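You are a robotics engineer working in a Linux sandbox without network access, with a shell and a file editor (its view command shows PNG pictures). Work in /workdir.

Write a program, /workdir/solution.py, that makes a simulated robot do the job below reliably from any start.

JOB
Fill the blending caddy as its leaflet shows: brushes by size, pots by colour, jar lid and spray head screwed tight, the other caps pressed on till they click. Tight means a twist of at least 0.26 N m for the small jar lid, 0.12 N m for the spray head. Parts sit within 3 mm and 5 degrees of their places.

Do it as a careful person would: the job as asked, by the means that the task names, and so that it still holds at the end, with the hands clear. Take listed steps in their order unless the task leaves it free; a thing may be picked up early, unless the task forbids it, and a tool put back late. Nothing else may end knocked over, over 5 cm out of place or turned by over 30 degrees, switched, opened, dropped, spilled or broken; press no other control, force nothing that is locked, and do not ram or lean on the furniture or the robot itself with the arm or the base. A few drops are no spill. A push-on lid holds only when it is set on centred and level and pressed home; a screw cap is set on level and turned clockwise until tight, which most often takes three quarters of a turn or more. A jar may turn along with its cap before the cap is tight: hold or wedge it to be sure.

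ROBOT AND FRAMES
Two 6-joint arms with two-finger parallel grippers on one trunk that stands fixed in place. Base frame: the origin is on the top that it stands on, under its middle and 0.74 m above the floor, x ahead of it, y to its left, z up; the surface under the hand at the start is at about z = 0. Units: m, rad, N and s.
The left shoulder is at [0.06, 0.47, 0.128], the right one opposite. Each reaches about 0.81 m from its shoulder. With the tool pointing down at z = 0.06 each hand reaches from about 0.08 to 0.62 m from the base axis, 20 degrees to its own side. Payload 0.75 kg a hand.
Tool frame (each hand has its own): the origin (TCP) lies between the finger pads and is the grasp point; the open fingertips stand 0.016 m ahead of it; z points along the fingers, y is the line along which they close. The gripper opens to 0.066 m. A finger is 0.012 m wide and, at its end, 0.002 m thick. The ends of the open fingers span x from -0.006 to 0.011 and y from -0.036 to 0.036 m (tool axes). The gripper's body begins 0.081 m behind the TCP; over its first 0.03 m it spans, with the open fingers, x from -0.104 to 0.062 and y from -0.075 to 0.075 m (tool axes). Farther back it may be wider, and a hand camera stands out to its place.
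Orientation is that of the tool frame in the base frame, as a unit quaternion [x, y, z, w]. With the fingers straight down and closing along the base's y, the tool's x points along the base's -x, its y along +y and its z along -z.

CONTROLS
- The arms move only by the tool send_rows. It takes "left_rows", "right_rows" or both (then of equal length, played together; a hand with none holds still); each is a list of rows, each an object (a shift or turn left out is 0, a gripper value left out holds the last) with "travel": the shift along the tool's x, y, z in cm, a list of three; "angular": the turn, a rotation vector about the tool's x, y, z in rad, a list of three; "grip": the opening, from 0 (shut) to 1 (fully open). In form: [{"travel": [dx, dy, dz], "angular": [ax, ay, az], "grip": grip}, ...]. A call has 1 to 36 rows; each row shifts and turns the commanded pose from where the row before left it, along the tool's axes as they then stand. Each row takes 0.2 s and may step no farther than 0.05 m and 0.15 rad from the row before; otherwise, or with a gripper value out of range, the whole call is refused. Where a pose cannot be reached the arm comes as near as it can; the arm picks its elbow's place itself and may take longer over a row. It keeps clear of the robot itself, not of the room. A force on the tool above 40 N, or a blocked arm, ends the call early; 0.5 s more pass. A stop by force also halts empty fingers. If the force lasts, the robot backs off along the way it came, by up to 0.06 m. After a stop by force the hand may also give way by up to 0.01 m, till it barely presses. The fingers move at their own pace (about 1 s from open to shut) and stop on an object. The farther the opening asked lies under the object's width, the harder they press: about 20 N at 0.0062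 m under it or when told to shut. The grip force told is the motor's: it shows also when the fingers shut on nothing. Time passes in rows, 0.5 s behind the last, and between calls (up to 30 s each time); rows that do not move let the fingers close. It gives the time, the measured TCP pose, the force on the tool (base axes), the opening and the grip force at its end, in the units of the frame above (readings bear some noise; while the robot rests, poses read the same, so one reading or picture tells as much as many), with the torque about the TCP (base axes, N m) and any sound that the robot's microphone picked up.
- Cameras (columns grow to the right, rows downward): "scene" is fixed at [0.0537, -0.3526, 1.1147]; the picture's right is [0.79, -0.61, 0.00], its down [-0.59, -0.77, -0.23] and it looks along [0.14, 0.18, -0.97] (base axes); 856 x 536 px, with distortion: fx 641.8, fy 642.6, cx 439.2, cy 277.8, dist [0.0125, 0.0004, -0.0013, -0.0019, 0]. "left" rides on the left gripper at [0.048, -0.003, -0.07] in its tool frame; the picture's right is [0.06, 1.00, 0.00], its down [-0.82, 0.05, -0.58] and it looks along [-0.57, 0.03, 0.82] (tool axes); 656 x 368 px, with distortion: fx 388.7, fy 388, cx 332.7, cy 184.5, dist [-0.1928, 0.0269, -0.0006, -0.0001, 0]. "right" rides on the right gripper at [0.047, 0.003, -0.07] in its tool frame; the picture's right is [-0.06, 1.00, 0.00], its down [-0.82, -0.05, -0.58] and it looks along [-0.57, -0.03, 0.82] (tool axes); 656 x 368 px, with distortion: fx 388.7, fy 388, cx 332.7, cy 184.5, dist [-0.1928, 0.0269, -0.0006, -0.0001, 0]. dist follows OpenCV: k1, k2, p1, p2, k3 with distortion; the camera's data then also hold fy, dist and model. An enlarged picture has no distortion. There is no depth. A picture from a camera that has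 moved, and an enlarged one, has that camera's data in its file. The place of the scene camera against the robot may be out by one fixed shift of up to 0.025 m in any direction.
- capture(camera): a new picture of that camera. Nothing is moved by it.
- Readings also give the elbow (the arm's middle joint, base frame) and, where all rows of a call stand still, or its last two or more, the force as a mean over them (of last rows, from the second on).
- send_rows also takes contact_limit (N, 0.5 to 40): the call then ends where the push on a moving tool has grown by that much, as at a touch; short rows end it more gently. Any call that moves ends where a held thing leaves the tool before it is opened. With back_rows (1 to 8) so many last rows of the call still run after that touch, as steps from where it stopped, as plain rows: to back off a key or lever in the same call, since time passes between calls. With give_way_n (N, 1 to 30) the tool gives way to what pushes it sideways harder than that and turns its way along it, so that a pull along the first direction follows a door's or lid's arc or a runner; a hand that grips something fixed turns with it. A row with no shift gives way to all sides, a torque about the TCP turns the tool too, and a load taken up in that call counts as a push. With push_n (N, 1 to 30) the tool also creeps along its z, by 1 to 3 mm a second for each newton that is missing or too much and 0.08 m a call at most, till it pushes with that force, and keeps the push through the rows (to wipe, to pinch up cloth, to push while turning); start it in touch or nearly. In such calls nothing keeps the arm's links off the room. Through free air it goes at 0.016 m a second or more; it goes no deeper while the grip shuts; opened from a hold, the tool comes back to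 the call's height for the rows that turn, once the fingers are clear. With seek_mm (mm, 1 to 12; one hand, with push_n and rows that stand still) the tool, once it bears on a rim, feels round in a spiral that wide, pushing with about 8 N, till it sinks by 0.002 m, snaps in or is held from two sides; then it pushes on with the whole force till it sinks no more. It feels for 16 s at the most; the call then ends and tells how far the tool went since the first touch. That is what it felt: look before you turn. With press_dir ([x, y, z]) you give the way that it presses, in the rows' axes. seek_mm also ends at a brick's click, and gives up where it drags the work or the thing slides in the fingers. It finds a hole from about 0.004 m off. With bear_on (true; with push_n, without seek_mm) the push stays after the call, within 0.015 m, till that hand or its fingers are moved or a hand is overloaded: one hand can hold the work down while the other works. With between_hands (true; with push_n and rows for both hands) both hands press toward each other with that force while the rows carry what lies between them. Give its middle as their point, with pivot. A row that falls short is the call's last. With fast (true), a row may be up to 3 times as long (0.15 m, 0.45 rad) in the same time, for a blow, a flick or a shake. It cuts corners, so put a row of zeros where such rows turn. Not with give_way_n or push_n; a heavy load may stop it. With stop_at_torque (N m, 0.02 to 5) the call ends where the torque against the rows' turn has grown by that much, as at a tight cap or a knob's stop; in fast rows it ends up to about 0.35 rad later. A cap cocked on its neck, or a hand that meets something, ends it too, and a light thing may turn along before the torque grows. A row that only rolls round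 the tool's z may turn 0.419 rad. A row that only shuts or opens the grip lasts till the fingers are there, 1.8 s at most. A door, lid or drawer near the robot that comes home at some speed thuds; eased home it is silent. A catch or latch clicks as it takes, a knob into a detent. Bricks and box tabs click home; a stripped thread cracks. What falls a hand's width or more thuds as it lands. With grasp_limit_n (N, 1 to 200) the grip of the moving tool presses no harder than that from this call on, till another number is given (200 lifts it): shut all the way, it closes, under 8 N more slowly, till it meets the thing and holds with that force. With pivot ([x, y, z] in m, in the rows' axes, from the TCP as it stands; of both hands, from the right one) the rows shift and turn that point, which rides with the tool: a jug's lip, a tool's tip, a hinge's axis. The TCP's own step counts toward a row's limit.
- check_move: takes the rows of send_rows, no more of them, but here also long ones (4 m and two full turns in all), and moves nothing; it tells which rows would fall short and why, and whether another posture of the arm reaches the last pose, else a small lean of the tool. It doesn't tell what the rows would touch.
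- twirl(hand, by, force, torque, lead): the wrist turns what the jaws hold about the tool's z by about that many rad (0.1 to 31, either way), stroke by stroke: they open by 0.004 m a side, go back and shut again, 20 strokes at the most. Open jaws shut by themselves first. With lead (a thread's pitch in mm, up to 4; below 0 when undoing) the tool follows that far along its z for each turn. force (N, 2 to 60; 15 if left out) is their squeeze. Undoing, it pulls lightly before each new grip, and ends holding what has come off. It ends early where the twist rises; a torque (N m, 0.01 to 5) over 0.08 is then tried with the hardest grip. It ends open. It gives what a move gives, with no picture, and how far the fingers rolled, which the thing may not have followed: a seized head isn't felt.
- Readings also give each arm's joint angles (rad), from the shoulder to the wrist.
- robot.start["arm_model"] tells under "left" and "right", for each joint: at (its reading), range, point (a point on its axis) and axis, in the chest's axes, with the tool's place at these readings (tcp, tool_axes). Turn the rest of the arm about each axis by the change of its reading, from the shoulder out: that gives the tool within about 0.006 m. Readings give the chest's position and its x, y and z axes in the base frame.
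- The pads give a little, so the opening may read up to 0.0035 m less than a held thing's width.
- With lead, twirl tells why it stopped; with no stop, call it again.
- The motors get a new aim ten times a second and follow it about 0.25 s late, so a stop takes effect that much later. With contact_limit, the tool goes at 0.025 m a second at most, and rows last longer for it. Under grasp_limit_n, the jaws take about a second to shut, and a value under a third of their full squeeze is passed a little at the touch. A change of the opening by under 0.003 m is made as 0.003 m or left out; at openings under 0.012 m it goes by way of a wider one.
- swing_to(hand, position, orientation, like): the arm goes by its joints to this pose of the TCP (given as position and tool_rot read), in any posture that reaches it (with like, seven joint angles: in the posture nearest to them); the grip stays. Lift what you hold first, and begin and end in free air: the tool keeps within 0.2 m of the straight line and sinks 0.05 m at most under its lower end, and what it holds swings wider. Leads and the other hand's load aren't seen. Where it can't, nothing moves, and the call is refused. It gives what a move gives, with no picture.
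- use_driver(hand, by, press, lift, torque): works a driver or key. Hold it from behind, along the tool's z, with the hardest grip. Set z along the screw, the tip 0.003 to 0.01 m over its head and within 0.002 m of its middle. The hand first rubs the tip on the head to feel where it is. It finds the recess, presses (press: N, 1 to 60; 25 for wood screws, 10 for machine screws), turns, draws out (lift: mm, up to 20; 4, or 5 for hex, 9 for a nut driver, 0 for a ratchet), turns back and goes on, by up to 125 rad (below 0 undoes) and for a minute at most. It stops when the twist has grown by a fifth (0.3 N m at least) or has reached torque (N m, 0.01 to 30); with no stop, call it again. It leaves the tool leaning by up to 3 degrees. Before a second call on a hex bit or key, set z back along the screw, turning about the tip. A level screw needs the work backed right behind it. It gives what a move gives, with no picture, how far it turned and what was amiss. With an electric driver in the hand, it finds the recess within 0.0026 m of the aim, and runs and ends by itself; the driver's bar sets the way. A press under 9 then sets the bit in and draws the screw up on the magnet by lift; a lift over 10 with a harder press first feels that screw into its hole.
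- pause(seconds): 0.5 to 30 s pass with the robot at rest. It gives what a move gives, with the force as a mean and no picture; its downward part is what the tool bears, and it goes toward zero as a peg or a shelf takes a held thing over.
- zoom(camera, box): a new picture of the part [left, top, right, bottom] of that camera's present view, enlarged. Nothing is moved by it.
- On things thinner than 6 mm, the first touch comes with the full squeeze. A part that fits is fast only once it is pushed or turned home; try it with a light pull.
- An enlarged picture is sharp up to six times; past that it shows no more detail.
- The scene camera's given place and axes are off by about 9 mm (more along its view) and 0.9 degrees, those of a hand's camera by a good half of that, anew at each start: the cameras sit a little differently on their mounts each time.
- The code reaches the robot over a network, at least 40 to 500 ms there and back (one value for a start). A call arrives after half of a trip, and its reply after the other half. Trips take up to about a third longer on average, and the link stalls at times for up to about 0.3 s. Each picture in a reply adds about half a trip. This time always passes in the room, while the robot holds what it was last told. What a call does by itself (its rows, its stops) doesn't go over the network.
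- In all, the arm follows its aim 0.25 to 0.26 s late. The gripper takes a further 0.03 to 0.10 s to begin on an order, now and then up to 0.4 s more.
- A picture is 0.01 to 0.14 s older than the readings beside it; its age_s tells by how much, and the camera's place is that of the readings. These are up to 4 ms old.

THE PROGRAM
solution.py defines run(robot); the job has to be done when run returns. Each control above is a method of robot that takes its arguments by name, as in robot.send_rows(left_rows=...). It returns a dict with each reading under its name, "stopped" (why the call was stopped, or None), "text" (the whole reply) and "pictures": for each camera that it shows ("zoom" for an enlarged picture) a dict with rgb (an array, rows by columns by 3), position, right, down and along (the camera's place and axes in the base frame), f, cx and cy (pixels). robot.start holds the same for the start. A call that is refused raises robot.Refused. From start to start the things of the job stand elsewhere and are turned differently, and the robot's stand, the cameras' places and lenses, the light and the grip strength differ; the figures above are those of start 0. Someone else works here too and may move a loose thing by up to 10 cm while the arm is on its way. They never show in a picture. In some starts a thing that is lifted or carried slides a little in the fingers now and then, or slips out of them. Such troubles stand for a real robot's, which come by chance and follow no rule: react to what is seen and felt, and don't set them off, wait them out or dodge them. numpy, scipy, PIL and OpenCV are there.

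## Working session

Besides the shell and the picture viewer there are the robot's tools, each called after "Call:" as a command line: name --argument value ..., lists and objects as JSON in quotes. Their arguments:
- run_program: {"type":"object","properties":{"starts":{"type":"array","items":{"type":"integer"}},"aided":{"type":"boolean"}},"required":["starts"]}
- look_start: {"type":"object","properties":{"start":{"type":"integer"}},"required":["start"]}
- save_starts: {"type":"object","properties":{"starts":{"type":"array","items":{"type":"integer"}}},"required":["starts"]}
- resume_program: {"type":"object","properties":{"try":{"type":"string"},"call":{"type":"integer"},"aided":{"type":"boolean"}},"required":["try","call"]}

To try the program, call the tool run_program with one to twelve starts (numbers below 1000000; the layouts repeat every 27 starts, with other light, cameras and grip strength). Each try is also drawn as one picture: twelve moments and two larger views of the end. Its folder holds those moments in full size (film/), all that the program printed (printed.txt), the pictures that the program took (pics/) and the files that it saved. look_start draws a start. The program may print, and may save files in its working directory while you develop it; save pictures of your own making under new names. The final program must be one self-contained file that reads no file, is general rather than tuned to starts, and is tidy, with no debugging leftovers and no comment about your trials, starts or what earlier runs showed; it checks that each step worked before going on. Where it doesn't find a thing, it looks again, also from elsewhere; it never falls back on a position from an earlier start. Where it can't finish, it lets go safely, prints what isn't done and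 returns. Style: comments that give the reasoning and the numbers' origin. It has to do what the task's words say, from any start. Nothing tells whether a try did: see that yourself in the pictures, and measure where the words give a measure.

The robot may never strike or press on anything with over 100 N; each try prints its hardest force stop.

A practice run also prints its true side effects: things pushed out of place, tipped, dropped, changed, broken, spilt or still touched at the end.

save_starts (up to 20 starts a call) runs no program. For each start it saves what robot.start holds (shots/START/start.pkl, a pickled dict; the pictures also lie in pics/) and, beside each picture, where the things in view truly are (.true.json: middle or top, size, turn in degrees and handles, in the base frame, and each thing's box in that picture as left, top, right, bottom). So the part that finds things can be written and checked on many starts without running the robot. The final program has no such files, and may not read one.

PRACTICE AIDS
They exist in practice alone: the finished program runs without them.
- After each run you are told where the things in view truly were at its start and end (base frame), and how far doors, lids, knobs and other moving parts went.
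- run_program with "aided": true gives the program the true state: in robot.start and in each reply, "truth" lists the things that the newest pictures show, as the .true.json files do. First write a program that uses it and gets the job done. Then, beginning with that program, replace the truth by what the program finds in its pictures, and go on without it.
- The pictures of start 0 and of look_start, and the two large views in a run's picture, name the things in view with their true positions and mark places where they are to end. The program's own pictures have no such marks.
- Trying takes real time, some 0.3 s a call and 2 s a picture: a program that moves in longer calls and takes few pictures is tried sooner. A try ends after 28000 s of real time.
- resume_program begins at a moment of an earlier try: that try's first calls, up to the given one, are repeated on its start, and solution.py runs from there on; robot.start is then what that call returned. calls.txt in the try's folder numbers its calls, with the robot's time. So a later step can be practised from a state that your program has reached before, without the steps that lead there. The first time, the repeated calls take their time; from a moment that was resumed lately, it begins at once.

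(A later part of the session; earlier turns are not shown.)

```bash
cd /workdir; cat src/70_cell.py
```

```text
# ------------------------------------------------------------------------------------------------
# The workplace: both arms, what is known about the table, and ways to look at it
# ------------------------------------------------------------------------------------------------

DOWN = turn(1, np.pi)    # fingers down, closing along y, the camera on the side of the shoulder


class Workplace:
    def __init__(self, robot):
        self.robot = robot
        self.left, self.right = self.arms = Arm(robot, 'left'), Arm(robot, 'right')
        self.caddy = None
        self.jostled = False    # whether the caddy may have been moved since it was last seen
        self.wall = -0.615      # y of the wall on the right, at its nearest until it has been seen
        self.back_wall = 0.68   # and x of the wall ahead
        # The two leaflets, as near as they may stand until they have been seen.
        self.leaflets = list(shift([[0.46, -0.26, 0], [0.46, -0.6, 0], [0.52, 0.46, 0]]) @ turn(1, LEAFLET.LEAN))
        self.parts = leaflet_parts()
        self.block = Part('block', BLOCK)
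        self.stocked = False    # whether the arms are calibrated and the things on the table found
        self.clutter = None     # points on whatever else lies on the table
        self.views = []         # the survey pictures
        self.sightings = []
        self.random = np.random.default_rng(0)

    def other(self, arm):
        return self.left if arm is self.right else self.right

    def furniture(self):
        """The fixed things in the arms' way. The towel rail belongs to the wall; the rest to the robot."""
        world = np.eye(4)
        solids = [box(world, [-1, -1.5, -1], [1.5, self.wall, 1]), box(world, [self.back_wall, -1.5, -1], [1.5, 1.5, 1]),
                  rod([0.005, self.wall + 0.07, 0.366], [-0.5, self.wall + 0.07, 0.366], 0.01),
                  rod([0, 0, 0], [0, 0, 0.06], 0.05), rod([0, 0, 0.03], [-0.15, 0, 0.55], 0.025),
                  rod([-0.11, 0, 0.56], [-0.11, 0, 0.78], 0.09)]
        for arm in self.arms:
            solids += [box(arm.shoulder, [-0.2, -0.11, -0.128], [0, 0.11, -0.06]),
                       Solid(arm.shoulder @ shift(-0.094 * Z), [0.104, 0.104, 0.034], True),
                       Solid(arm.shoulder, [0.07, 0.07, 0.05], True)]
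        return solids + [solid.at(pose) for pose in self.leaflets for solid in LEAFLET.bulk]

    def things(self, *without):
        """The caddy and the parts that stand or lie somewhere."""
        solids = [solid.at(self.caddy) for solid in CADDY.bulk] if CADDY not in without else []
        return solids + [solid for part in (self.block, *self.parts.values()) if part not in without for solid in part.solids()]

    def obstacles(self, arm, *without):
        solids = self.furniture() + arm_solids(self.other(arm))
        if not self.stocked:
            # Until the parts are found, the whole table counts as covered up to the tallest of them.
            return solids + [box(np.eye(4), [-0.1, -0.8, 0], [0.7, 0.8, 0.115])]
        return solids + self.things(*without)

    def laden_space(self, part, hold, grasp, pose):
        """The room for an arm with a part in its hand. What is open at the top has to stay upright."""
        cargo = np.vstack([solid.at(grasp).balls() for solid in part.shape.bulk])
        upright = part.shape in (*VESSELS, BRIDGE) and pose[2, 2] > 0.9
        return Space(hold.arm, self.obstacles(hold.arm, part), hold.width, cargo, grasp[:3, 2] if upright else None)

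    def space(self, arm, opening=0):
        """The room for an arm as it is, or with its fingers opened farther."""
        if arm.held is None:
            return Space(arm, self.obstacles(arm), max(arm.opening, opening))
        return self.laden_space(arm.held, arm.hold, arm.grasp, arm.tool @ arm.grasp)

    def move_caddy(self, pose):
        for part in self.parts.values():
            if part.seated and part.pose is not None:
                part.pose = pose @ inverse(self.caddy) @ part.pose
        self.caddy = pose

    @contextlib.contextmanager
    def imagined(self, poses=(), parked=None):
        """For planning: some parts elsewhere, or an arm out of the way."""
        poses = dict(poses)
        before = {part: part.pose for part in poses}, parked and parked.readings
        for part, pose in poses.items():
            part.pose = pose
        if parked:
            parked.readings = self.parking(parked) - parked.offsets
        try:
            yield
        finally:
            for part, pose in before[0].items():
                part.pose = pose
            if parked:
                parked.readings = before[1]

    def go(self, arm, angles, opening=None):
        """Take an arm through free air to a posture."""
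        margin = 0.012 if self.stocked else 0.025
        arm.follow(*self.space(arm, opening or 0).route(arm.angles, angles, margin), opening=opening)

    def parking(self, arm):
        """Out of the other arm's way, in front of its own shoulder."""
        return arm.angles_for(shift([0.34, 0.48 if arm is self.left else -0.46, 0.34]) @ DOWN)

    def park(self, arm):
        if span(arm.angles, self.parking(arm)) > 0.05:
            self.go(arm, self.parking(arm))

    def picture(self, arm):
        return View(self.robot.capture(camera=arm.name)['pictures'][arm.name], arm)

    def viewpoints(self, arm, targets, distances, tilts):
        """Random free postures that aim the arm's camera at one of some points, from within a range
        of distances and of tilts from plumb (deg)."""
        distance, tilt, side, roll = self.random.uniform([distances[0], tilts[0], 0, 0],
                                                         [distances[1], tilts[1], 360, 360], (4000, 4)).T
        cameras = (shift(self.random.choice(targets, len(side))) @ turn(2, side * DEG) @ turn(1, np.pi - tilt * DEG)
                   @ turn(2, roll * DEG) @ shift(-distance[:, None] * Z))
        angles = arm.angles_for(cameras @ inverse(arm.mount))
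        with self.imagined(parked=self.other(arm)):
            free = self.space(arm, FULL_OPENING).room(angles) > 0.028
        return angles[free & (arm.ease(angles) > 0.3) & (cameras[:, 0, 3] > 0)]

    def tour(self, arm, postures):
        """Pictures from these postures, the nearest first. Open fingers hide the least."""
        postures = list(postures)
        if postures:
            self.park(self.other(arm))
        while postures:
            try:
                self.go(arm, postures.pop(np.argmin(span(np.array(postures), arm.angles))), FULL_OPENING)
            except Trouble as trouble:
                print(f'A picture is left out: {trouble}.')
            else:
                yield self.picture(arm)

    def outlooks(self, targets, distances, tilts):
        """Viewpoints of both arms: whose they are, the postures, the rays from the targets to the
        camera, and which targets are in its picture."""
        found = []
        for arm in self.arms:
            postures = self.viewpoints(arm, targets, distances, tilts)
            cameras, arm.lens.pose = arm.tool_at(postures) @ arm.mount, np.eye(4)
            found.append((np.full(len(postures), arm), postures, cameras[:, None, :3, 3] - targets,
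                          arm.lens.shows(arm.lens.pixels(moved(inverse(cameras), targets))[0])))
        return (np.concatenate(column) for column in zip(*found))

    def visit(self, arms, postures):
        views = [view for arm in self.arms for view in self.tour(arm, postures[arms == arm])]
        if not views:
            raise Trouble('no camera gets a view')
        return views

    def look_over(self, places, count, distances):
        """Pictures that together show these places as often and as closely as so many can."""
        arms, postures, rays, shown = self.outlooks(places, distances, (0, 45))
        worth = shown * np.minimum(distances[0] * rays[..., 2] / length(rays) ** 2, 0.8)
        need, chosen = np.ones(len(places)), []
        for _ in range(min(count, len(postures))):
            chosen.append(np.argmax(worth @ need))
            need *= 1 - 0.8 * worth[chosen[-1]]
            worth[span(postures, postures[chosen[-1]]) < 0.06] = 0
        return self.visit(arms[chosen], postures[chosen])

    def look_round(self, parts, count):
        """Pictures that show some standing parts clearly, from sides as unlike each other as can be."""
        points = np.vstack([moved(part.pose, np.outer([0.3, 0.65, 1], part.shape.top * Z)) for part in parts])
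        arms, postures, rays, shown = self.outlooks(points, (0.2, 0.32), (30, 70))
        shown &= ~hidden(points, points + rays, self.things(*parts))
        worth, sides, chosen = shown / np.sqrt(length(rays)), unit(rays[..., :2]), []
        for _ in range(min(count, len(postures))):
            chosen.append(worth.sum(1).argmax())
            worth *= 1 - 0.9 * shown[chosen[-1]] * np.sum(sides * sides[chosen[-1]], -1) ** 2
        return self.visit(arms[chosen], postures[chosen])

    def survey(self):
        """Pictures of the whole table from above, leaving out where the arms and the leaflet stand."""
        places = grid(*(np.arange(low + 0.04, high, 0.04) for low, high in zip(*TABLE)), [0])
        x, y, _ = places.T
        return self.look_over(places[((x > 0.16) | (abs(y) < 0.36)) & ((x < 0.56) | (y > -0.3))], 24, (0.3, 0.42))

    def calibrate(self):
        """Look at the caddy from many postures of each arm, and work out how the readings are off."""
        self.views = self.survey()
        for arm in self.arms:
            # For finding edges, the bright end of the pictures will do as the table's colour.
            arm.white = np.percentile([view.rgb[::8, ::8] for view in self.views if view.arm is arm], 80, (0, 1, 2))
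        guesses = sorted(((*search_caddy(view), view) for view in self.views), key=lambda guess: -guess[0])
        for _, self.caddy, view in guesses:
            if self.note(view, 0.036):
                break
        else:
            raise Trouble('the caddy is not in sight')
        others = [other for other in self.views if other is not view]
        for arm, count in ((self.right, 11), (self.left, 7)):
            pool = self.viewpoints(arm, self.caddy[None, :3, 3], (0.21, 0.3), (0, 48))
            # Postures as unlike each other as can be.
            chosen = [pool[np.argmin(span(pool, arm.angles))]]
            while len(chosen) < count:
                apart = length((pool[:, None] - np.array(chosen)) * [2, 1.5, 1.5, 1, 1.5, 0.5]).min(1)
                chosen.append(pool[apart.argmax()])
            for view in self.tour(arm, chosen):
                self.views.append(view)
                self.note(view, 0.144 if sum(one.arm is arm for one in self.sightings) < 3 else 0.048)
        for view in others:
            view.place()
            self.note(view, 0.024)
        for view in self.views:
            view.place()
        for arm in self.arms:
            arm.white = table_colour([view for view in self.views if view.arm is arm], self.caddy)

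    def note(self, view, slack):
        """Add a picture to the calibration if it shows the caddy, with the camera's aim off by up to slack."""
        fit = sight_caddy(view, self.caddy, slack)
        if fit is not None:
            self.sightings.append(Sighting(view, fit))
            self.caddy = adjust(self.arms, self.sightings, self.caddy)
        return fit is not None

    def identify(self, relief, parts, bar=0.25):
        """Give some parts the poses at which they match best; no two share a place. It tells which were found."""
        caddy, others = CADDY.bulk[0].at(self.caddy), self.furniture() + self.things(CADDY, *parts)
        off_caddy = relief.beside([caddy], 5 * MM)
        floors = [(0, off_caddy & relief.beside(others, 5 * MM), 16),
                  (CADDY.TOP, ~off_caddy & relief.beside(others, CADDY.TOP + 5 * MM), 4)]
        guesses = {shape: [guess for height, allowed, count in floors
                           for attitudes in [shape.attitudes] + (shape.falls if self.stocked else [])
                           for guess in relief.guesses(shape, shift(height * Z) @ attitudes, allowed, count)]
                   for shape in {part.shape for part in parts}}
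        candidates, found = [], []
        for part in parts:
            poses = likeliest(relief.views, part, guesses[part.shape])
            if part.shape is SPRAY_HEAD and self.block.pose is not None:
                poses.append(self.block.pose @ shift(BLOCK.top * Z))
            if part.pose is not None:
                poses.append(part.pose)
            candidates += [(*match(relief.views, part, pose, self.things(*parts)), part) for pose in poses]
        for merit, pose, part in sorted(candidates, key=lambda one: -(one[0] or 0)):
            if (merit or 0) > bar and part not in found:
                solids = [solid.at(pose) for solid in part.shape.bulk]
                if not any(overlap(solids, other.solids()) for other in found):
                    part.pose, part.lost = pose, False
                    found.append(part)
        return found

    def take_stock(self):
        """Find the leaflets and all parts in the survey pictures."""
        right, left = find_leaflet(self.views, -0.6, -0.27), find_leaflet(self.views, 0.43, 0.6)
        # The left one is out of the survey's sight if it stands farther left than 0.57 m.
        self.leaflets = (self.leaflets[:2] if right is None else [right]) + [
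            shift([0.52, 0.57, 0]) @ turn(1, LEAFLET.LEAN) if left is None else left]
        # Their lower edges are at least 0.2 m from the wall behind them.
        self.back_wall = max([self.back_wall] + [pose[0, 3] + 0.2 for pose in (right, left) if pose is not None])
        relief, nearest, self.wall = Relief(self.views, *TABLE), self.wall, TABLE[0][1]
        self.identify(relief, [self.block])
        found = self.identify(relief, list(self.parts.values()))
        # The brushes' rack stands by the wall, the last one's middle at least 0.035 m from it.
        self.wall = relief.wall(min([nearest] + [spot(part.pose, 0.11 * Z)[1] - 0.035 for part in self.parts.values()
                                                 if isinstance(part.shape, Brush) and not part.lost]))
        # Little of the rack shows between the brushes, so their own places stand for it.
        rack = [solid.balls()[:, :2] for part in found if isinstance(part.shape, Brush) for solid in part.solids()]
        self.clutter = np.vstack([relief.clutter(self.things())] + rack)
        self.stocked = True
        self.find_mouth(found)

    def review(self, views, low, high, bar):
        """Find the lost parts on a piece of the table. The others there are checked first: they may
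        have been moved too, and must not be mistaken for the lost ones."""
        loose = [part for part in self.parts.values() if not part.seated]
        for part in loose:
            if not part.lost and np.all((part.pose[:2, 3] > low) & (part.pose[:2, 3] < high)):
                merit, _ = match(views, part, part.pose, self.things(part))
                part.lost = merit is not None and merit < 0.25
        self.find_mouth(self.identify(Relief(views, low, high), [part for part in loose if part.lost], bar))

    def search(self, part):
        """Look for a part round where it was last, and then all over the table."""
        if part.pose is not None:
            centre = spot(part.pose, part.shape.top / 2 * Z) * [1, 1, 0]
            views = self.look_over(centre + grid(*[np.linspace(-0.11, 0.11, 7)] * 2, [0]), 8, (0.25, 0.38))
            self.review(views, centre[:2] - 0.16, centre[:2] + 0.16, 0.3)
        if part.lost:
            # Another part may have been taken for it, so all are told apart anew.
            for other in self.parts.values():
                other.lost = not other.seated
            self.review(self.survey(), *TABLE, 0.25)
        if part.lost:
            raise Trouble(f'the {part.name} is nowhere to be seen')

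    def fit_caddy(self, views, pose):
        """The caddy near a pose, with what stands in it."""
        carry = pose @ inverse(self.caddy)
        blockers = [solid.at(carry) if part.seated else solid for part in self.parts.values() for solid in part.solids()]
        return Fit(views, CADDY, pose, [1e-4, 1e-4, 0.02, 3 * MM, 3 * MM, 0.4 * MM], (10, 6, 4, 3, 2), blockers)

    def find_caddy(self):
        """Look whether the caddy is still where it was, and else within 0.15 m and 40 degrees of that."""
        centre = self.caddy[:3, 3] * [1, 1, 0]
        views = self.look_over(centre + grid(*[np.linspace(-0.15, 0.15, 7)] * 2, [0]), 5, (0.28, 0.4))
        fits = [self.fit_caddy(views, self.caddy)]
        if fits[0].share < 0.6:
            relief = Relief(views, centre[:2] - 0.33, centre[:2] + 0.33)
            attitudes = turn(2, heading(self.caddy[:3, 0]) + np.arange(-40, 41, 1.5) * DEG)
            guesses = relief.guesses(CADDY, attitudes, length(relief.plan.cells - centre[:2]) < 0.15, 3)
            fits += [self.fit_caddy(views, pose) for _, pose in guesses]
        best = max(fits, key=lambda fit: fit.share)
        if best.share < 0.35:
            raise Trouble('the caddy is not in sight')
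        self.move_caddy(best.pose)
        self.jostled = False

    def find_mouth(self, found):
        """The overcap looks the same both ways round from the side; seen along it, its mouth is dark."""
        part = self.parts['overcap']
        if part not in found:
            return
        middle = spot(part.pose, part.shape.top / 2 * Z)[None]
        arms, postures, rays, _ = self.outlooks(middle, (0.15, 0.3), (25, 55))
        rays = rays[:, 0]
        clear = ~hidden(middle + 0.01 * circle(4)[:, None], middle + rays, self.things(part)).any(0)
        best = np.argsort(-abs(unit(rays) @ part.pose[:3, 2]) - clear)[:1]
        poses = part.pose @ part.shape.doubles
        with contextlib.suppress(Trouble):
            part.pose = poses[likeness(self.visit(arms[best], postures[best]), part, poses).argmax()]
```

```bash
cd /workdir; cat src/80_hands.py
```

```text
# ------------------------------------------------------------------------------------------------
# Choosing how to hold a part and where to put it meanwhile
# ------------------------------------------------------------------------------------------------

BACK_OFF = 55 * MM          # from here the hand camera shows a part whole, between the open fingers
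LIFT = 35 * MM              # how far a part is raised over what it stood on or in, before it travels
GAPS = 7 * MM, 4 * MM, 2.5 * MM    # between each open finger and the part: as a rule, and in tight places
EASY = 4                    # the merit of an access with some 5 mm of room, well within reach


class Hold:
    """How an arm holds a part: the tool's pose in the part's frame (while planning, a stack of
    them), the width between the pads, and how far the fingers open for it."""

    def __init__(self, arm, pose, width, gap, cost=0):
        self.arm, self.pose, self.width, self.gap, self.cost = arm, pose, width, gap, cost
        self.opening = min(width + 2 * gap, FULL_OPENING)

    def at(self, pose):
        return Hold(self.arm, pose, self.width, self.gap)


class Move:
    """A hold that suits both ends of a part's way, with the merit of each and the arm's ease at the goal."""

    def __init__(self, hold, take, leave, ease):
        self.hold, self.take, self.leave, self.ease = hold, take, leave, ease


def with_stroke(merit):
    """The merit of each spin for a screw cap, which needs room to be turned from there."""
    stroke = sum(np.cumprod([np.roll(merit > 0, way * step, -1) for step in (1, 2, 3, 4)], 0).sum(0) for way in (-1, 1))
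    return np.where((merit > 0) & (stroke > 1), merit + 0.4 * stroke, -9)


class Planner(Workplace):

    def seat_of(self, part):
        return self.caddy @ part.seat

    def over_seat(self, part, pose):
        return length((pose - self.seat_of(part))[:2, 3]) < 6 * MM and pose[2, 2] > 0.99

    def lift_for(self, part, pose):
        """How far straight up a part has to go from a pose: out of its seat, or out of the block."""
        off = (pose - self.seat_of(part))[:3, 3]
        if length(off[:2]) < 0.025 and pose[2, 2] > 0.9:
            return LIFT + max(part.gates[0] - off[2], -0.015)
        return LIFT - part.shape.bottom * max(pose[2, 2], 0)

    def later(self, part):
        """Where the parts before this one will be when its turn has come."""
        earlier = itertools.takewhile(lambda other: other is not part, self.parts.values())
        return {other: self.seat_of(other) for other in earlier if not other.seated}

    def access(self, part, hold, pose):
        """How good it is to take or leave a part at a pose (under 0: impossible), for each of its
        spins, and the postures there: backed off along the fingers, at the part, and raised."""
        arm, lift = hold.arm, self.lift_for(part, pose)
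        tools = pose @ turn(2, part.shape.spins) @ hold.pose[..., None, :, :]
        stations = np.stack([tools @ shift(-BACK_OFF * Z), tools @ shift(-BACK_OFF / 2 * Z), tools,
                             shift(lift / 2 * Z) @ tools, shift(lift * Z) @ tools], -3)
        angles = arm.angles_for(stations)
        angles[~(abs(np.diff(angles, axis=-2)).max((-2, -1)) < 0.45)] = np.nan
        with self.imagined(parked=self.other(arm)):
            space = Space(arm, self.obstacles(arm, part), hold.opening)
        room = space.room(angles[..., 2, :], floor=False)
        room[room > MM] = space.room(angles[room > MM], floor=False).min(-1)
        lean = np.arccos(np.clip(-tools[..., 2, 2], -1, 1))
        off_centre = length(spot(hold.pose, PAD)[..., None, :2])
        merit = (2 + np.minimum(room / 0.012, 1) + np.minimum(room / 0.004, 1) + arm.ease(angles).min(-1)
                 - 0.5 * lean ** 2 - off_centre / 0.08 - hold.cost)
        return np.where(room > MM, merit, -9), angles[..., ::2, :]

    def takes(self, part, seating=False):
        """The holds in which a part can be taken from where it is, each with its access. Only a
        shape's first kind of hold is firm enough for seating it."""
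        shape, found = part.shape, []
        # Far out, a part may seem to be up to 3 mm in the table.
        pose = shift(max(-corners_of(shape, part.pose)[:, 2].min(), 0) * Z) @ part.pose
        for kinds in (shape.holds[:1 if seating else None], shape.rescues):
            for arm, (poses, width) in itertools.product(self.arms, kinds):
                for rank, gap in enumerate(GAPS):
                    hold = Hold(arm, poses, width, gap, 0.6 * (poses is not shape.holds[0][0]) + 0.4 * rank)
                    merit, angles = self.access(part, hold, pose)
                    usable = merit.max(1) > 0
                    if usable.any():
                        hold.pose = poses[usable]
                        found.append((hold, merit[usable], angles[usable]))
                    if merit.max() > EASY:
                        break
            if found:
                break
        return found

    def best_take(self, part):
        return max([merit.max() for _, merit, _ in self.takes(part)], default=0)

    def plan(self, part, takes, goal):
        """The best move of a part to a goal in one of these holds, or None."""
        ranked = []
        for hold, take, here in takes:
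            arm = hold.arm
            leave, there = self.access(part, hold, goal)
            worth = with_stroke(leave) if part.vessel and self.over_seat(part, goal) else leave
            # A hold is worth more if the camera sees the part's lower end in it and looks down, though
            # not right along a vessel, whose foot it would hide.
            arm.lens.pose, cameras = arm.mount, hold.pose @ arm.mount
            rows = arm.lens.pixels(spot(inverse(hold.pose), part.shape.bottom * Z))[0][:, 1]
            sight = (1.5 * (abs(rows / arm.lens.size[1] - 0.5) < 0.45) - 0.5 * cameras[:, 2, 2]
                     - 0.7 * (part.shape in VESSELS) * (length(cameras[:, :2, 3]) < 0.04))
            merit = (take[:, :, None] + worth[:, None] + sight[:, None, None] - 0.3 * span(here[:, :, None, 0], arm.angles)
                     - 0.8 * span(here[:, :, None, 2], there[:, None, :, 2]))
            merit = np.where((take[:, :, None] > 0) & (worth[:, None] > 0), merit, 0)
            for which, first, second in zip(*np.unravel_index(np.argsort(-merit, None)[:3], merit.shape)):
                if merit[which, first, second] > 0:
                    move = Move(hold.at(turn(2, part.shape.spins[first]) @ hold.pose[which]), take[which, first],
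                                leave[which, second], arm.ease(there[which, second, 1]))
                    ranked.append((merit[which, first, second], move, here[which, first, 2], there[which, second, 2]))
        for _, move, start, end in sorted(ranked, key=lambda one: -one[0])[:4]:
            arm = move.hold.arm
            with self.imagined(parked=self.other(arm)), contextlib.suppress(Trouble):
                self.laden_space(part, move.hold, inverse(move.hold.pose), part.pose).route(start, end)
                return move
        return None

    def stopovers(self, part, near):
        """The poses at free places on the table, the most promising place first: within easy reach
        of the right arm, which the caddy is nearer to, and of the arm that is near."""
        with self.imagined(self.later(part)):
            solids = self.furniture() + self.things(part)
        solids += self.things(part)
        places = grid(np.arange(0.04, 0.56, 0.01), np.arange(-0.5, 0.2, 0.01), [0])
        free = np.min([solid.distance(places + 0.01 * Z) for solid in solids]
                      + [cKDTree(self.clutter).query(places[:, :2])[0] - 0.01], 0) - part.shape.radius
        tall = np.min([solid.distance(places + 0.15 * Z) for solid in solids], 0)
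        right, other = (length(places - arm.shoulder[:3, 3]) for arm in (self.right, near))
        merit = (np.minimum(free, 0.05) + 0.3 * np.minimum(tall, 0.16) - 0.2 * np.maximum(right - 0.5, 0)
                 - 0.2 * np.maximum(other - 0.52, 0) - np.maximum(0.27 - right, 0))
        merit[free < 0.012 - 0.7 * part.shape.bottom] = -9
        for _ in range(10):
            best = merit.argmax()
            if merit[best] > -9:
                merit[length(places - places[best]) < 0.04] = -9
                yield shift(places[best]) @ part.shape.rests

    def plan_relay(self, part):
        """A move to a pose from which a part can be taken to its seat when its turn has come, and that pose."""
        takes, found = self.takes(part), []
        if not takes:
            raise Trouble(f'neither hand can get at the {part.name}')
        near = max(takes, key=lambda take: take[1].max())[0].arm
        # A brush's stopover is its own socket, in which it is then turned.
        places = [self.seat_of(part) @ yaws(15, 180)[1:]] if isinstance(part.shape, Brush) else self.stopovers(part, near)
        for count, stops in enumerate(places):
            for stop in stops:
                move = self.plan(part, takes, stop)
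                if move is None:
                    continue
                with self.imagined({**self.later(part), part: stop}):
                    onward = self.plan(part, self.takes(part, True), self.seat_of(part))
                if onward is not None:
                    lacking = np.maximum([min(EASY, move.take) - move.leave, EASY - onward.take, 0.5 - onward.ease], 0).sum()
                    found.append((lacking, move, stop))
                    if not lacking:
                        return move, stop
            if found and count >= 2:
                break
        if not found:
            raise Trouble(f'there is no way to bring the {part.name} within reach')
        return min(found, key=lambda one: one[0])[1:]


# ------------------------------------------------------------------------------------------------
# Taking a part and putting it down
# ------------------------------------------------------------------------------------------------

RESTING = 2.5 * MM      # in free air the hand lags by 2.2 mm at most; at this lag it presses with some 4 N
DEEPEST = -9 * MM       # lower than this under its goal, the fingers would meet what the part should


def pinched(grasp, hold):
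    """The fingers push a part to their middle and square to them; it can only slide and swing."""
    slip = untwist(shift(-PAD) @ grasp @ hold @ shift(PAD)) * [0, 1, 0, 1, 0, 1]
    return shift(PAD) @ twist(slip) @ shift(-PAD) @ inverse(hold)


class Hands(Planner):

    def sight_part(self, view, part):
        """Measure a part afresh. It rests on something, so its height and tilt are nearly known."""
        shape = part.shape
        frame, spread = resting_freedom(shape, part.pose)
        slides = np.arange(-12, 13, 1.5) * MM
        yaws = [0] if part.pose[2, 2] > 0.99 and shape is not BRIDGE else slides[::2] / shape.reach
        fit = fit_around([view], shape, part.pose, frame, grid([0], [0], yaws, slides, slides, [0]), spread,
                         self.things(part))
        if merit_of(fit, [view], part, 0.9) < part.bar:
            raise Trouble(f'the {part.name} is not where it was')
        return fit.pose

    def take(self, part, hold):
        """Look at a part from close by, and shut the fingers on it."""
        arm = hold.arm
        if len(part.shape.spins) > 2:
            # A round part has no front, so its y may as well be the line that the fingers close along.
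            spin = turn(2, heading(hold.pose[:3, 1]) - np.pi / 2)
            part.pose, hold = part.pose @ spin, hold.at(inverse(spin) @ hold.pose)
        self.park(self.other(arm))
        self.go(arm, arm.angles_for(part.pose @ hold.pose @ shift(-BACK_OFF * Z)), hold.opening)
        part.pose, arm.hold = self.sight_part(self.picture(arm), part), hold
        tool = part.pose @ hold.pose
        arm.follow(arm.line(tool @ shift(-0.03 * Z), tool @ shift(-9 * MM * Z)), speed=0.7)
        for back in (6, 3, 0, 0, 0):
            arm.guide(tool @ shift(-back * MM * Z))
            miss = length(arm.tool[:3, 3] - spot(tool, -back * MM * Z))
            if miss > 6.5 * MM:    # in free air it stays under 5.5 mm
                raise Trouble(f'the fingers have run into something at the {part.name}')
            if not back and miss < 1.3 * MM:
                break
        arm.grip(0)
        if not arm.holds_its_width():
            raise Trouble(f'the fingers closed to {arm.opening / MM:.0f} mm on the {part.name}')
        arm.held, arm.grasp = part, pinched(inverse(arm.tool) @ part.pose, hold.pose)
        arm.first_grasp, arm.origin, part.pose = arm.grasp, part.pose, None
        return arm

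    def lift(self, arm):
        """Raise the held part straight up, and the last 20 mm of the way to where it has most room."""
        height = self.lift_for(arm.held, arm.tool @ arm.grasp)
        ends = shift(height * Z + 0.012 * np.vstack([0 * Z, circle(8)])) @ arm.tool
        best = np.minimum(self.space(arm).room(arm.angles_for(ends)), 0.008).argmax()
        arm.follow(arm.line(shift((height - 0.02) * Z) @ arm.tool, ends[best]), speed=0.6)

    def sight_held(self, arm, view):
        """Measure how a part sits in the fingers. It may have slid or swung, but not toward a finger.
        It tells the share of its edges that were found."""
        shape = arm.held.shape
        if shape is OVERCAP:
            shape = Squeezed(shape, min((arm.opening + 0.5 * MM) / arm.hold.width, 1))
        slides, swings = np.arange(-9, 10, 1.5) * MM, np.arange(-24, 25, 2) * (1.8 if shape is BRIDGE else 1) * DEG
        fit = fit_around([view], shape, view.tool @ arm.first_grasp, view.tool @ shift(PAD),
                         grid([0], swings, [0], slides, [0], slides),
                         np.r_[np.minimum([0.015, 0.025, 0.015], MM / arm.held.shape.reach), MM, 0.4 * MM, MM])
        arm.grasp = inverse(view.tool) @ fit.pose
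        return fit.share

    def sight_caddy(self, arm, view):
        """The caddy as seen from where the hand is, which also takes out what calibration left.
        A picture that shows little of it is good for this place only."""
        fit = Fit([view], CADDY, self.caddy, [1e-4, 1e-4, 0.004, 1.2 * MM, 1.2 * MM, 0.4 * MM], (6, 4, 3, 2),
                  self.things(CADDY) + arm.cargo(), shift(view.tool[:3, 3] * [1, 1, 0]))
        if len(fit.hits) > 30 and fit.share < 1.5 * arm.held.bar:
            raise Trouble('the caddy is not where it was')
        if fit.count > 35:
            self.move_caddy(fit.pose)
        return fit.pose if fit.count > 15 else self.caddy

    def tool_for(self, arm, goal):
        """The tool pose, nearest to the present one, at which the held part is at the goal."""
        shape, now = arm.held.shape, arm.tool @ arm.grasp
        if len(shape.spins) > 2:
            goal = shift(goal[:3, 3] - now[:3, 3]) @ about(now[:3, 3], swing(now[:3, 2], goal[:3, 2])) @ now
        else:
            goals = goal @ turn(2, shape.spins)
            goal = goals[np.argmax(goals[:, :3, 0] @ now[:3, 0])]
        return goal @ inverse(arm.grasp)

    def carry(self, arm, goal):
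        """Bring the held part over its goal."""
        merit, angles = self.access(arm.held, arm.hold.at(inverse(arm.grasp)), goal)
        if merit.max() < 0:
            merit, angles = self.access(arm.held, arm.hold, goal)
        if merit.max() < 0:
            raise Trouble(f'the {arm.held.name} cannot be put down as it is held')
        worth = np.maximum(merit, with_stroke(merit)) if arm.held.vessel else merit
        self.go(arm, angles[np.argmax(np.where(merit > 0, worth - 0.8 * span(angles[:, 2], arm.angles), -99)), 2])

    def descend(self, arm, tool, touch):
        """Lower the held part in short steps till it rests on something, which it may from the height
        touch on. It tells how high over its goal it has stayed; at DEEPEST it has met nothing."""
        start = min(arm.tool[2, 3] - tool[2, 3], touch + 8 * MM)
        way = arm.line(shift(start * Z) @ tool)
        if span(way[0], way[-1]) > 6 * MM:
            arm.follow(way, speed=0.5, free=False)
        height, lag = start, 0
        while height > DEEPEST - RESTING:
            height -= MM if height < touch and lag > RESTING / 2 else 2 * MM
            lag = arm.guide(shift(height * Z) @ tool, touching=height < touch)
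            if height < touch and lag > RESTING:
                arm.guide(shift((height + lag) * Z) @ tool, touching=True)
                return height + lag
        return DEEPEST

    def back_off(self, arm):
        """Open the fingers and draw them back, as far as there is room."""
        arm.grip(arm.hold.opening)
        arm.hold = None
        tools = arm.tool @ shift(-np.linspace(0, BACK_OFF, 12)[:, None] * Z)
        room = self.space(arm).room(arm.angles_for(tools), floor=False)
        count = np.cumprod(room > np.clip(room[0], -0.02, 0) - 3 * MM).sum()
        if count > 1:
            arm.follow(arm.line(tools[count - 1]), speed=0.7)

    def release(self, arm, pose):
        arm.held.pose, arm.held = pose, None
        self.back_off(arm)

    def put_down(self, arm, stop):
        self.carry(arm, stop)
        self.sight_held(arm, self.picture(arm))
        self.descend(arm, self.tool_for(arm, stop), 4 * MM)
        self.release(arm, stop)

    def set_aside(self, arm, skip):
        """Put the held part on the table, leaving out some places, or else back where it came from."""
        part, hold = arm.held, arm.hold.at(inverse(arm.grasp))
        stops = (stop for stops in self.stopovers(part, arm) for stop in stops if self.access(part, hold, stop)[0].max() > 0)
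        self.put_down(arm, next(itertools.islice(stops, skip, None), arm.origin))

    def let_down(self, arm):
        """The last resort: lower the held part where it is till it rests on something, and let go."""
        lowest = min(solid.low[2] for solid in arm.cargo())
        with contextlib.suppress(Trouble):
            self.descend(arm, shift(-lowest * Z) @ arm.tool, lowest + MM)
        self.release(arm, arm.tool @ arm.grasp)

    def relay(self, part, move, stop):
        arm = self.take(part, move.hold)
        self.lift(arm)
        self.put_down(arm, stop)

    def fetch(self, part):
        """Take a part in a hold that it can be seated in, by way of a stopover if need be. With the
        arm nearly stretched, its aim scatters too much for the caddy's holes."""
        move = self.plan(part, self.takes(part, True), self.seat_of(part))
        if move is None or move.ease < 0.5 and len(part.shape.rests):
            try:
                relay = self.plan_relay(part)
            except Trouble:
                if move is None:
                    raise
            else:
                self.relay(part, *relay)
                move = self.plan(part, self.takes(part, True), self.seat_of(part))
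        if move is None:
            raise Trouble(f'the {part.name} cannot be brought to its place')
        return self.take(part, move.hold)
```

```bash
cd /workdir; cat src/90_job.py
```

```text
# ------------------------------------------------------------------------------------------------
# Seating parts, pressing caps on and screwing them tight
# ------------------------------------------------------------------------------------------------

# Where to try next, around the aim, if a part has landed on a rim. Holes are 1 mm wider than parts.
NUDGES = np.vstack([1.3 * MM * circle(5)[[0, 2, 4, 1, 3]], 2.6 * MM * circle(7)[[0, 3, 6, 2, 5, 1, 4]]])
# The way of a collar onto a neck whose rim it has landed on: aside and up from there (mm) and its
# tilt (deg). Tipped, one side of it goes down beside the neck, is drawn against it and stood up.
HOOK = np.array([(0, 4, 0), (4.5, 3, 12), (4.5, 1, 12), (4.5, -0.5, 12), (4.5, -2, 12), (2.5, -2, 12), (0.5, -2, 12),
                 (-1.5, -2, 12), (-3.5, -2, 12), (-3.5, -1.5, 8.4), (-3.5, -1.5, 4.8), (-3.5, -1.5, 1.2),
                 (-3.5, -1.5, -2.4), (-3.5, -3.5, -2.4), (0, -4, 0)])
FOOT_HOLD = 4 * MM * Z     # the TCP on a vessel's axis when the fingertips reach 20 mm up from its foot
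ROLL = 130 * DEG           # one stroke of the wrist


class Unscrewed(Trouble):
    """A cap has come up without its vessel."""


def downward(force):
    return np.r_[-force * Z, 0, 0, 0]


def clicked(arm):
    return 'snap' in arm.heard or 'click' in arm.heard


class Fitter(Hands):

    def aim(self, arm, seat):
        """One picture shows the held part and the caddy. It gives the tool pose for a seat in it."""
        view = self.picture(arm)
        if self.sight_held(arm, view) < arm.held.bar:
            raise Trouble(f'the {arm.held.name} does not sit in the fingers as it should')
        return self.tool_for(arm, self.sight_caddy(arm, view) @ seat)

    def press(self, arm, tool):
        """Push a cap down, harder and harder, till it clicks. That takes 8 to 12 N if it is centred."""
        for force in (8, 13, 18):
            if not clicked(arm):
                arm.guide(shift((arm.tool - tool)[2, 3] * Z) @ tool, touching=True, load=downward(force))
        arm.guide(shift((arm.tool - tool)[2, 3] * Z) @ tool, touching=True)
        arm.held.snaps = not clicked(arm)

    def settle(self, arm, tool, touch):
        """Lower the held part till it rests, and tell whether it is in."""
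        part = arm.held
        height = self.descend(arm, tool, touch)
        if part.snaps and height < part.gates[-1] + 3 * MM:
            self.press(arm, tool)
            return not part.snaps
        return DEEPEST < height < part.rest

    def tap(self, arm, tool, rim):
        """Lift the held part off a rim and set it down again at a new aim."""
        for pose in (shift((arm.tool - tool)[:3, 3] * [1, 1, 0]) @ tool, tool):
            arm.guide(shift((rim + 5 * MM) * Z) @ pose)
        return self.settle(arm, tool, rim + MM)

    def hook(self, arm, tool, rim):
        """Work the spray head's collar over the neck, from a side on which there is room to tip it."""
        base, sides = shift(rim * Z) @ tool, circle(8)[:, None]
        aside, up, tilt = HOOK.T[..., None]
        lips = (base @ arm.grasp)[:3, 3] + 10.5 * MM * sides    # the collar's inner radius
        tilts = twist(tilt * DEG * np.dstack([np.cross(Z, sides), 0 * sides]))
        ways = shift((aside * sides + up * Z) * MM) @ about(lips, tilts) @ base
        space = Space(arm, self.obstacles(arm, self.parts[arm.held.vessel]), arm.opening)
        room = space.room(arm.angles_for(ways)).min(1)
        way = ways[np.argmax(np.minimum(room, 6 * MM) + self.random.uniform(0, 2 * MM, len(room)))]
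        if room.max() > 0:
            arm.follow(arm.line(*way[:2]), speed=0.5, free=False)
            for pose, angle in zip(way[2:], tilt[2:, 0]):
                arm.guide(pose, touching=angle < 6)
        return self.settle(arm, tool, rim)

    def work_in(self, arm, tool):
        """Get the held part off the rim that it has landed on, and in. It tells whether that worked."""
        part, rim = arm.held, (arm.tool - tool)[2, 3]
        if not 0 < rim < part.gates[0] + 4 * MM:
            return False
        if rim < part.gates[-1] + 4 * MM and part.shape is SPRAY_HEAD:
            return any(self.hook(arm, shift(nudge) @ tool, rim) for nudge in (0 * Z, 0 * Z, *NUDGES[:5]))
        if rim < part.gates[-1] + 4 * MM and (part.snaps or part.vessel):
            # Feeling round for the way in overshoots about as far as it had to go.
            arm.seek()
            tool = shift((arm.tool - tool)[:3, 3] * [0.5, 0.5, 0]) @ tool
            return self.settle(arm, tool, (arm.tool - tool)[2, 3])
        # Anything taller than a cap would swing in the fingers under that much force.
        return any(self.tap(arm, shift(nudge) @ tool, rim) for nudge in NUDGES)

    def insert(self, arm, seat):
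        """Lower the held part through its gates. If it does not go in, raise it and aim afresh."""
        part, arm.heard = arm.held, ''
        doubt = 5 * MM if isinstance(part.shape, Brush) else MM    # how well its lower end is known
        for _ in range(3):
            tool = self.aim(arm, seat)
            if self.settle(arm, tool, part.gates[0] + doubt) or self.work_in(arm, tool):
                return
            arm.follow(arm.line(shift((part.gates[0] + LIFT) * Z) @ tool), speed=0.5)
        raise Trouble(f'the {part.name} does not go in')

    def put_down(self, arm, stop):
        if not self.over_seat(arm.held, stop):
            return super().put_down(arm, stop)
        seat = inverse(self.caddy) @ stop
        self.carry(arm, stop)
        self.insert(arm, seat)
        self.release(arm, self.caddy @ seat)

    def run_down(self, arm):
        """Turn a cap clockwise on a vessel in its well, pressing lightly, stroke by stroke."""
        cap, base = arm.held, arm.tool
        centre, middle = (base @ arm.grasp)[:3, 3], 24
        turns = np.arange(-middle, middle + 1) * 5 * DEG
        angles = arm.angles_for(about(centre, turn(2, turns)) @ base)
        opening = arm.hold.width + 10 * MM
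        free = Space(arm, self.obstacles(arm, self.parts[cap.vessel]), opening).room(angles) > 4 * MM
        smooth = abs(np.diff(angles, axis=0)).max(1) < 0.3
        first = middle + int(np.cumprod(free[middle + 1:] & smooth[middle:]).sum())
        last = middle - int(np.cumprod(free[middle - 1::-1] & smooth[middle - 1::-1]).sum())
        if first - last < 4:
            raise Trouble(f'there is no room to turn the {cap.name}')
        at, turned, sunk = middle, 0, 0
        thread = max(centre[2] - self.seat_of(cap)[2, 3], 0)    # if the hand sinks more, it has slid down the cap

        def poses(indices):
            return shift(sunk * Z) @ about(centre, turn(2, turns[indices])) @ base

        # By 330 degrees the thread has surely taken, and the vessel begins to turn along.
        while turned < 330 * DEG:
            if at > last:
                arm.follow(arm.line(*poses(np.arange(at, last - 1, -1))), speed=0.5, free=False, load=downward(7))
                turned, sunk = turned + turns[at] - turns[last], max((arm.tool - base)[2, 3], -thread)
                arm.guide(poses(last), touching=True)
            at = first if turned < 330 * DEG else middle
            arm.grip(opening)
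            arm.follow(arm.line(*poses(np.arange(last, at + 1))))
            arm.guide(poses(at))
            arm.guide(poses(at))
            arm.grip(0)
            if not arm.holds_its_width():
                raise Trouble(f'the fingers lost the {cap.name}')

    @contextlib.contextmanager
    def joined(self, arm):
        """Take the held cap and its vessel for one part. If the other hand then finds no vessel
        under the cap, the thread has not taken, and they are two again."""
        cap, hold, grasp, origin = arm.held, arm.hold, arm.grasp, arm.origin
        if not cap.vessel:
            yield
            return
        vessel, apart, lower = self.parts[cap.vessel], dict(vars(cap)), shift(-CAPPED[cap.shape].height * Z)
        cap.join(vessel)
        arm.hold, arm.origin, vessel.pose = hold.at(inverse(lower) @ hold.pose), vessel.pose, None
        arm.first_grasp = arm.grasp = grasp @ lower
        try:
            yield
        except Unscrewed:
            vars(cap).update(apart)
            arm.hold, arm.first_grasp, arm.grasp, arm.origin = hold, grasp, grasp, origin
            vessel.pose, vessel.lost, vessel.seated = self.seat_of(vessel), True, False
            raise

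    def meeting(self, arm, helper):
        """Postures in which one hand holds a vessel about level and the other is ready to take its foot."""
        side = np.sign(helper.shoulder[1, 3])
        x, y, z, yaw, tilt, spin = grid([0.3, 0.36, 0.42], [-0.04, 0.04], [0.26, 0.33], [-20, 0, 20],
                                        [80, 90, 100], np.arange(12) * 30).T
        vessels = shift(np.c_[x, y, z]) @ turn(2, yaw * DEG) @ turn(0, side * tilt * DEG) @ turn(2, spin * DEG)
        holding = arm.angles_for(vessels @ inverse(arm.grasp))
        # The helper's wrist rolls round the vessel's axis, so any roll will do to begin with.
        ready = solve_angles(inverse(helper.base) @ vessels @ shift(FOOT_HOLD - BACK_OFF * Z))
        ready[:, 5] = -ROLL / 2
        with self.imagined(parked=helper):
            room = self.space(arm).room(holding)
        with self.imagined(parked=arm):
            stroke = ready[:, None] + np.linspace(0, ROLL, 5)[:, None] * np.eye(6)[5]
            room = np.minimum(room, self.space(helper, FULL_OPENING).room(stroke).min(1))
        merit = np.where(room > 0.015, arm.ease(holding) + helper.ease(ready) + np.minimum(ready[:, 4], 0.8)
                         - 0.5 * span(holding, arm.angles), -9)
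        best = merit.argmax()
        if merit[best] == -9:
            raise Trouble('there is no room for the hands to meet')
        return holding[best], ready[best]

    def sight_foot(self, helper, vessel, pose):
        """The two arms disagree by up to 5 mm, so the helper looks for itself."""
        fit = Fit([self.picture(helper)], vessel.shape, pose, [0.004, 0.004, 1e-4, 3 * MM, 3 * MM, 2 * MM],
                  (25, 14, 9, 5, 3, 2))
        return fit.pose if fit.share > 0.4 else pose

    def centre_on_foot(self, helper, pose):
        """Put the open fingers round the foot of a vessel, along its axis."""
        now = helper.tool
        tool = shift(spot(pose, FOOT_HOLD) - now[:3, 3]) @ about(now[:3, 3], swing(now[:3, 2], pose[:3, 2])) @ now
        tool = tool @ shift(-MM * X)    # a little toward the middle of the pads
        if length((tool - now)[:3, 3]) > 0.02:
            helper.follow(helper.line(tool @ shift(-0.03 * Z), tool @ shift(-6 * MM * Z)), speed=0.7)
            helper.guide(tool @ shift(-3 * MM * Z))
        helper.guide(tool)
        helper.guide(tool)

    def twist_tight(self, arm, helper):
        """Roll the held vessel against its cap in steps. It tells the greatest lasting twist.

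        The moment read includes the wrist's friction, which is measured with open fingers first.
        A running thread bumps every 30 degrees, so only a twist that lasts that long counts.
        """
        vessel, lasting = arm.held, [0]
        pose = self.sight_foot(helper, vessel, arm.tool @ arm.grasp)
        helper.hold = Hold(helper, None, vessel.shape.foot, FULL_OPENING)
        self.centre_on_foot(helper, pose)
        for _ in range(6):
            pose = self.sight_foot(helper, vessel, pose)
            self.centre_on_foot(helper, pose)
            friction = np.mean([helper.roll(0.06) for _ in range(3)][1:])
            helper.grip(0)
            if not helper.holds_its_width():
                raise (Unscrewed if helper.opening < 6 * MM else Trouble)(f'the {helper.name} hand found no foot to hold')
            twists, done = [0, 0], False
            while helper.readings[5] < ROLL / 2 and not done:
                twists.append(helper.roll(0.13) - friction)
                lasting.append(max(np.median(twists[-4:]), min(twists[-2:]) - 0.05))
                # From about 0.15 N m over the twist asked, the cap rolls out of the other hand.
                done = lasting[-1] > vessel.tight + 0.09 or np.sum(np.array(lasting) > vessel.tight + 0.04) > 5
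            helper.roll(-0.03)
            if done:
                break
            helper.grip(FULL_OPENING)
            helper.roll(-ROLL / 2 - helper.readings[5])
        self.back_off(helper)
        return max(lasting)

    def tighten(self, arm):
        """A vessel turns along in its well long before its cap is tight. So it is lifted out by
        the cap, the other hand takes its foot and twists it tight, and it is put back."""
        helper, vessel = self.other(arm), arm.held
        arm.follow(arm.line(shift((CADDY.TOP - CADDY.FLOOR + LIFT) * Z) @ arm.tool), speed=0.5)
        with self.joined(arm):
            self.sight_held(arm, self.picture(arm))
            holding, ready = self.meeting(arm, helper)
            self.go(arm, holding)
            self.go(helper, ready, FULL_OPENING)
            # The twist read is up to a fifth too high.
            if self.twist_tight(arm, helper) < 1.2 * vessel.tight:
                raise Trouble(f'the {vessel.name} does not get tight')
        vessel.tight = 0
        self.park(helper)
        self.carry(arm, self.seat_of(vessel))
        self.insert(arm, vessel.seat)


# ------------------------------------------------------------------------------------------------
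# The job
# ------------------------------------------------------------------------------------------------

ATTEMPTS = 8


class Job(Fitter):

    def is_home(self, part):
        """Whether a part is done with and in its seat. The seats leave no more play than the 3 mm and
        5 degrees allowed, so the limits only have to tell inside from outside, whatever a picture misses."""
        off = inverse(self.seat_of(part)) @ part.pose
        facing = np.cos(heading(off[:3, 0]) - part.shape.spins).max()
        return (not part.tight and not part.snaps and length(off[:3, 3]) < 7 * MM
                and min(off[2, 2], facing) > np.cos(8 * DEG))

    def seen_seated(self, views, part, bar):
        """Measure a part that has been left in its seat, and tell whether it is still there."""
        fit = Fit(views, part.shape, part.pose, [0.025, 0.025, 0.02, 2 * MM, 2 * MM, MM], (12, 8, 5, 3, 2),
                  self.things(part), part.pose @ shift(part.shape.top / 3 * Z))
        if len(fit.hits) < 10 * len(views):    # it is all but hidden
            return True
        part.pose = fit.pose
        return merit_of(fit, views, part, 0.9) > bar and self.is_home(part)

    def install(self, part):
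        """Bring a part into its seat, make it fast, and look whether it stays there."""
        if not self.is_home(part):
            arm = self.fetch(part)
            # What is taken in its seat isn't pulled out: a cap may be half fast, and a brush only needs turning.
            if not self.over_seat(part, arm.origin):
                self.lift(arm)
                self.carry(arm, self.seat_of(part))
            self.insert(arm, part.seat)
            if part.vessel:
                self.run_down(arm)
            if part.tight:
                self.tighten(arm)
            self.release(arm, self.seat_of(part))
            if not self.seen_seated([self.picture(arm)], part, part.bar):
                raise Trouble(f'the {part.name} is not seen in its seat')
        part.seated = True

    def stage(self, part):
        """The brushes will stand 0.2 m high. What they would cut off is moved out beforehand."""
        with self.imagined(self.later(part)):
            late = self.best_take(part)
        if len(part.shape.rests) and late < EASY and self.best_take(part) > late + 0.3:
            self.relay(part, *self.plan_relay(part))

    def recover(self, skip):
        """After trouble, find out what the hands hold, and free them."""
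        for arm in self.arms:
            if arm.hold is not None:
                arm.take_hold()
            if arm.held is not None and not arm.holds_its_width():
                part, pose, arm.held = arm.held, arm.tool @ arm.grasp, None
                part.pose = pose if self.over_seat(part, pose) else shift(arm.tool[:3, 3] * [1, 1, 0]) @ part.shape.attitudes[0]
            if arm.held is None and arm.hold is not None:
                self.back_off(arm)
        for arm in self.arms:
            if arm.held is not None:
                with contextlib.suppress(Trouble):
                    self.lift(arm)
                self.park(self.other(arm))
                self.set_aside(arm, skip)

    def free_hands(self):
        for skip in range(4):
            try:
                return self.recover(skip)
            except (Trouble, self.robot.Refused) as trouble:
                print(f'Trouble: {trouble}.')
        for arm in self.arms:
            if arm.held is not None:
                self.let_down(arm)

    def attempt(self, step, part):
        """Try a step with a part, and tell whether it went without trouble. After trouble, neither
        the part nor the caddy is taken to be where it was."""
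        try:
            if self.jostled:
                self.find_caddy()
            if part.lost:
                self.search(part)
            step(part)
            return True
        except (Trouble, self.robot.Refused) as trouble:
            print(f'Trouble: {trouble}.')
            self.jostled = part.lost = True
            part.bar *= 0.7    # if a poor look raised a false alarm, it must not do so for ever
            self.free_hands()
            return False

    def to_do(self):
        return [part for part in self.parts.values() if not part.seated]

    def prepare(self):
        """Find everything, and clear the way."""
        self.calibrate()
        self.take_stock()
        for part in sorted(self.to_do(), key=lambda part: not part.lost):
            any(self.attempt(self.stage, part) for _ in range(3))

    def fill(self):
        attempts = collections.Counter()
        while self.to_do():
            part = self.to_do()[0]
            if attempts[part] == ATTEMPTS:
                raise Trouble(f'{ATTEMPTS} attempts with the {part.name} have failed')
            attempts[part] += 1
            self.attempt(self.install, part)

    def look_again(self):
        """Later work may have knocked a part out of its seat."""
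        self.find_caddy()
        parts = [part for part in self.parts.values() if part.pose is not None]
        views = self.look_round(parts, 6)
        for part in parts:
            part.seated = self.seen_seated(views, part, 0.1)
            part.lost = not part.seated

    def withdraw(self):
        """Leave both hands clear."""
        for arm in self.arms:
            with contextlib.suppress(Trouble, self.robot.Refused):
                self.park(arm)


def run(robot):
    job = Job(robot)
    try:
        job.prepare()
        job.fill()
        job.look_again()
        job.fill()
    except (Trouble, robot.Refused) as trouble:
        print(f'Giving up: {trouble}.')
    job.withdraw()
    missing = [part.name for part in job.to_do()]
    print('Not done: ' + ', '.join(missing) + '.' if missing else 'The caddy is filled.')
```

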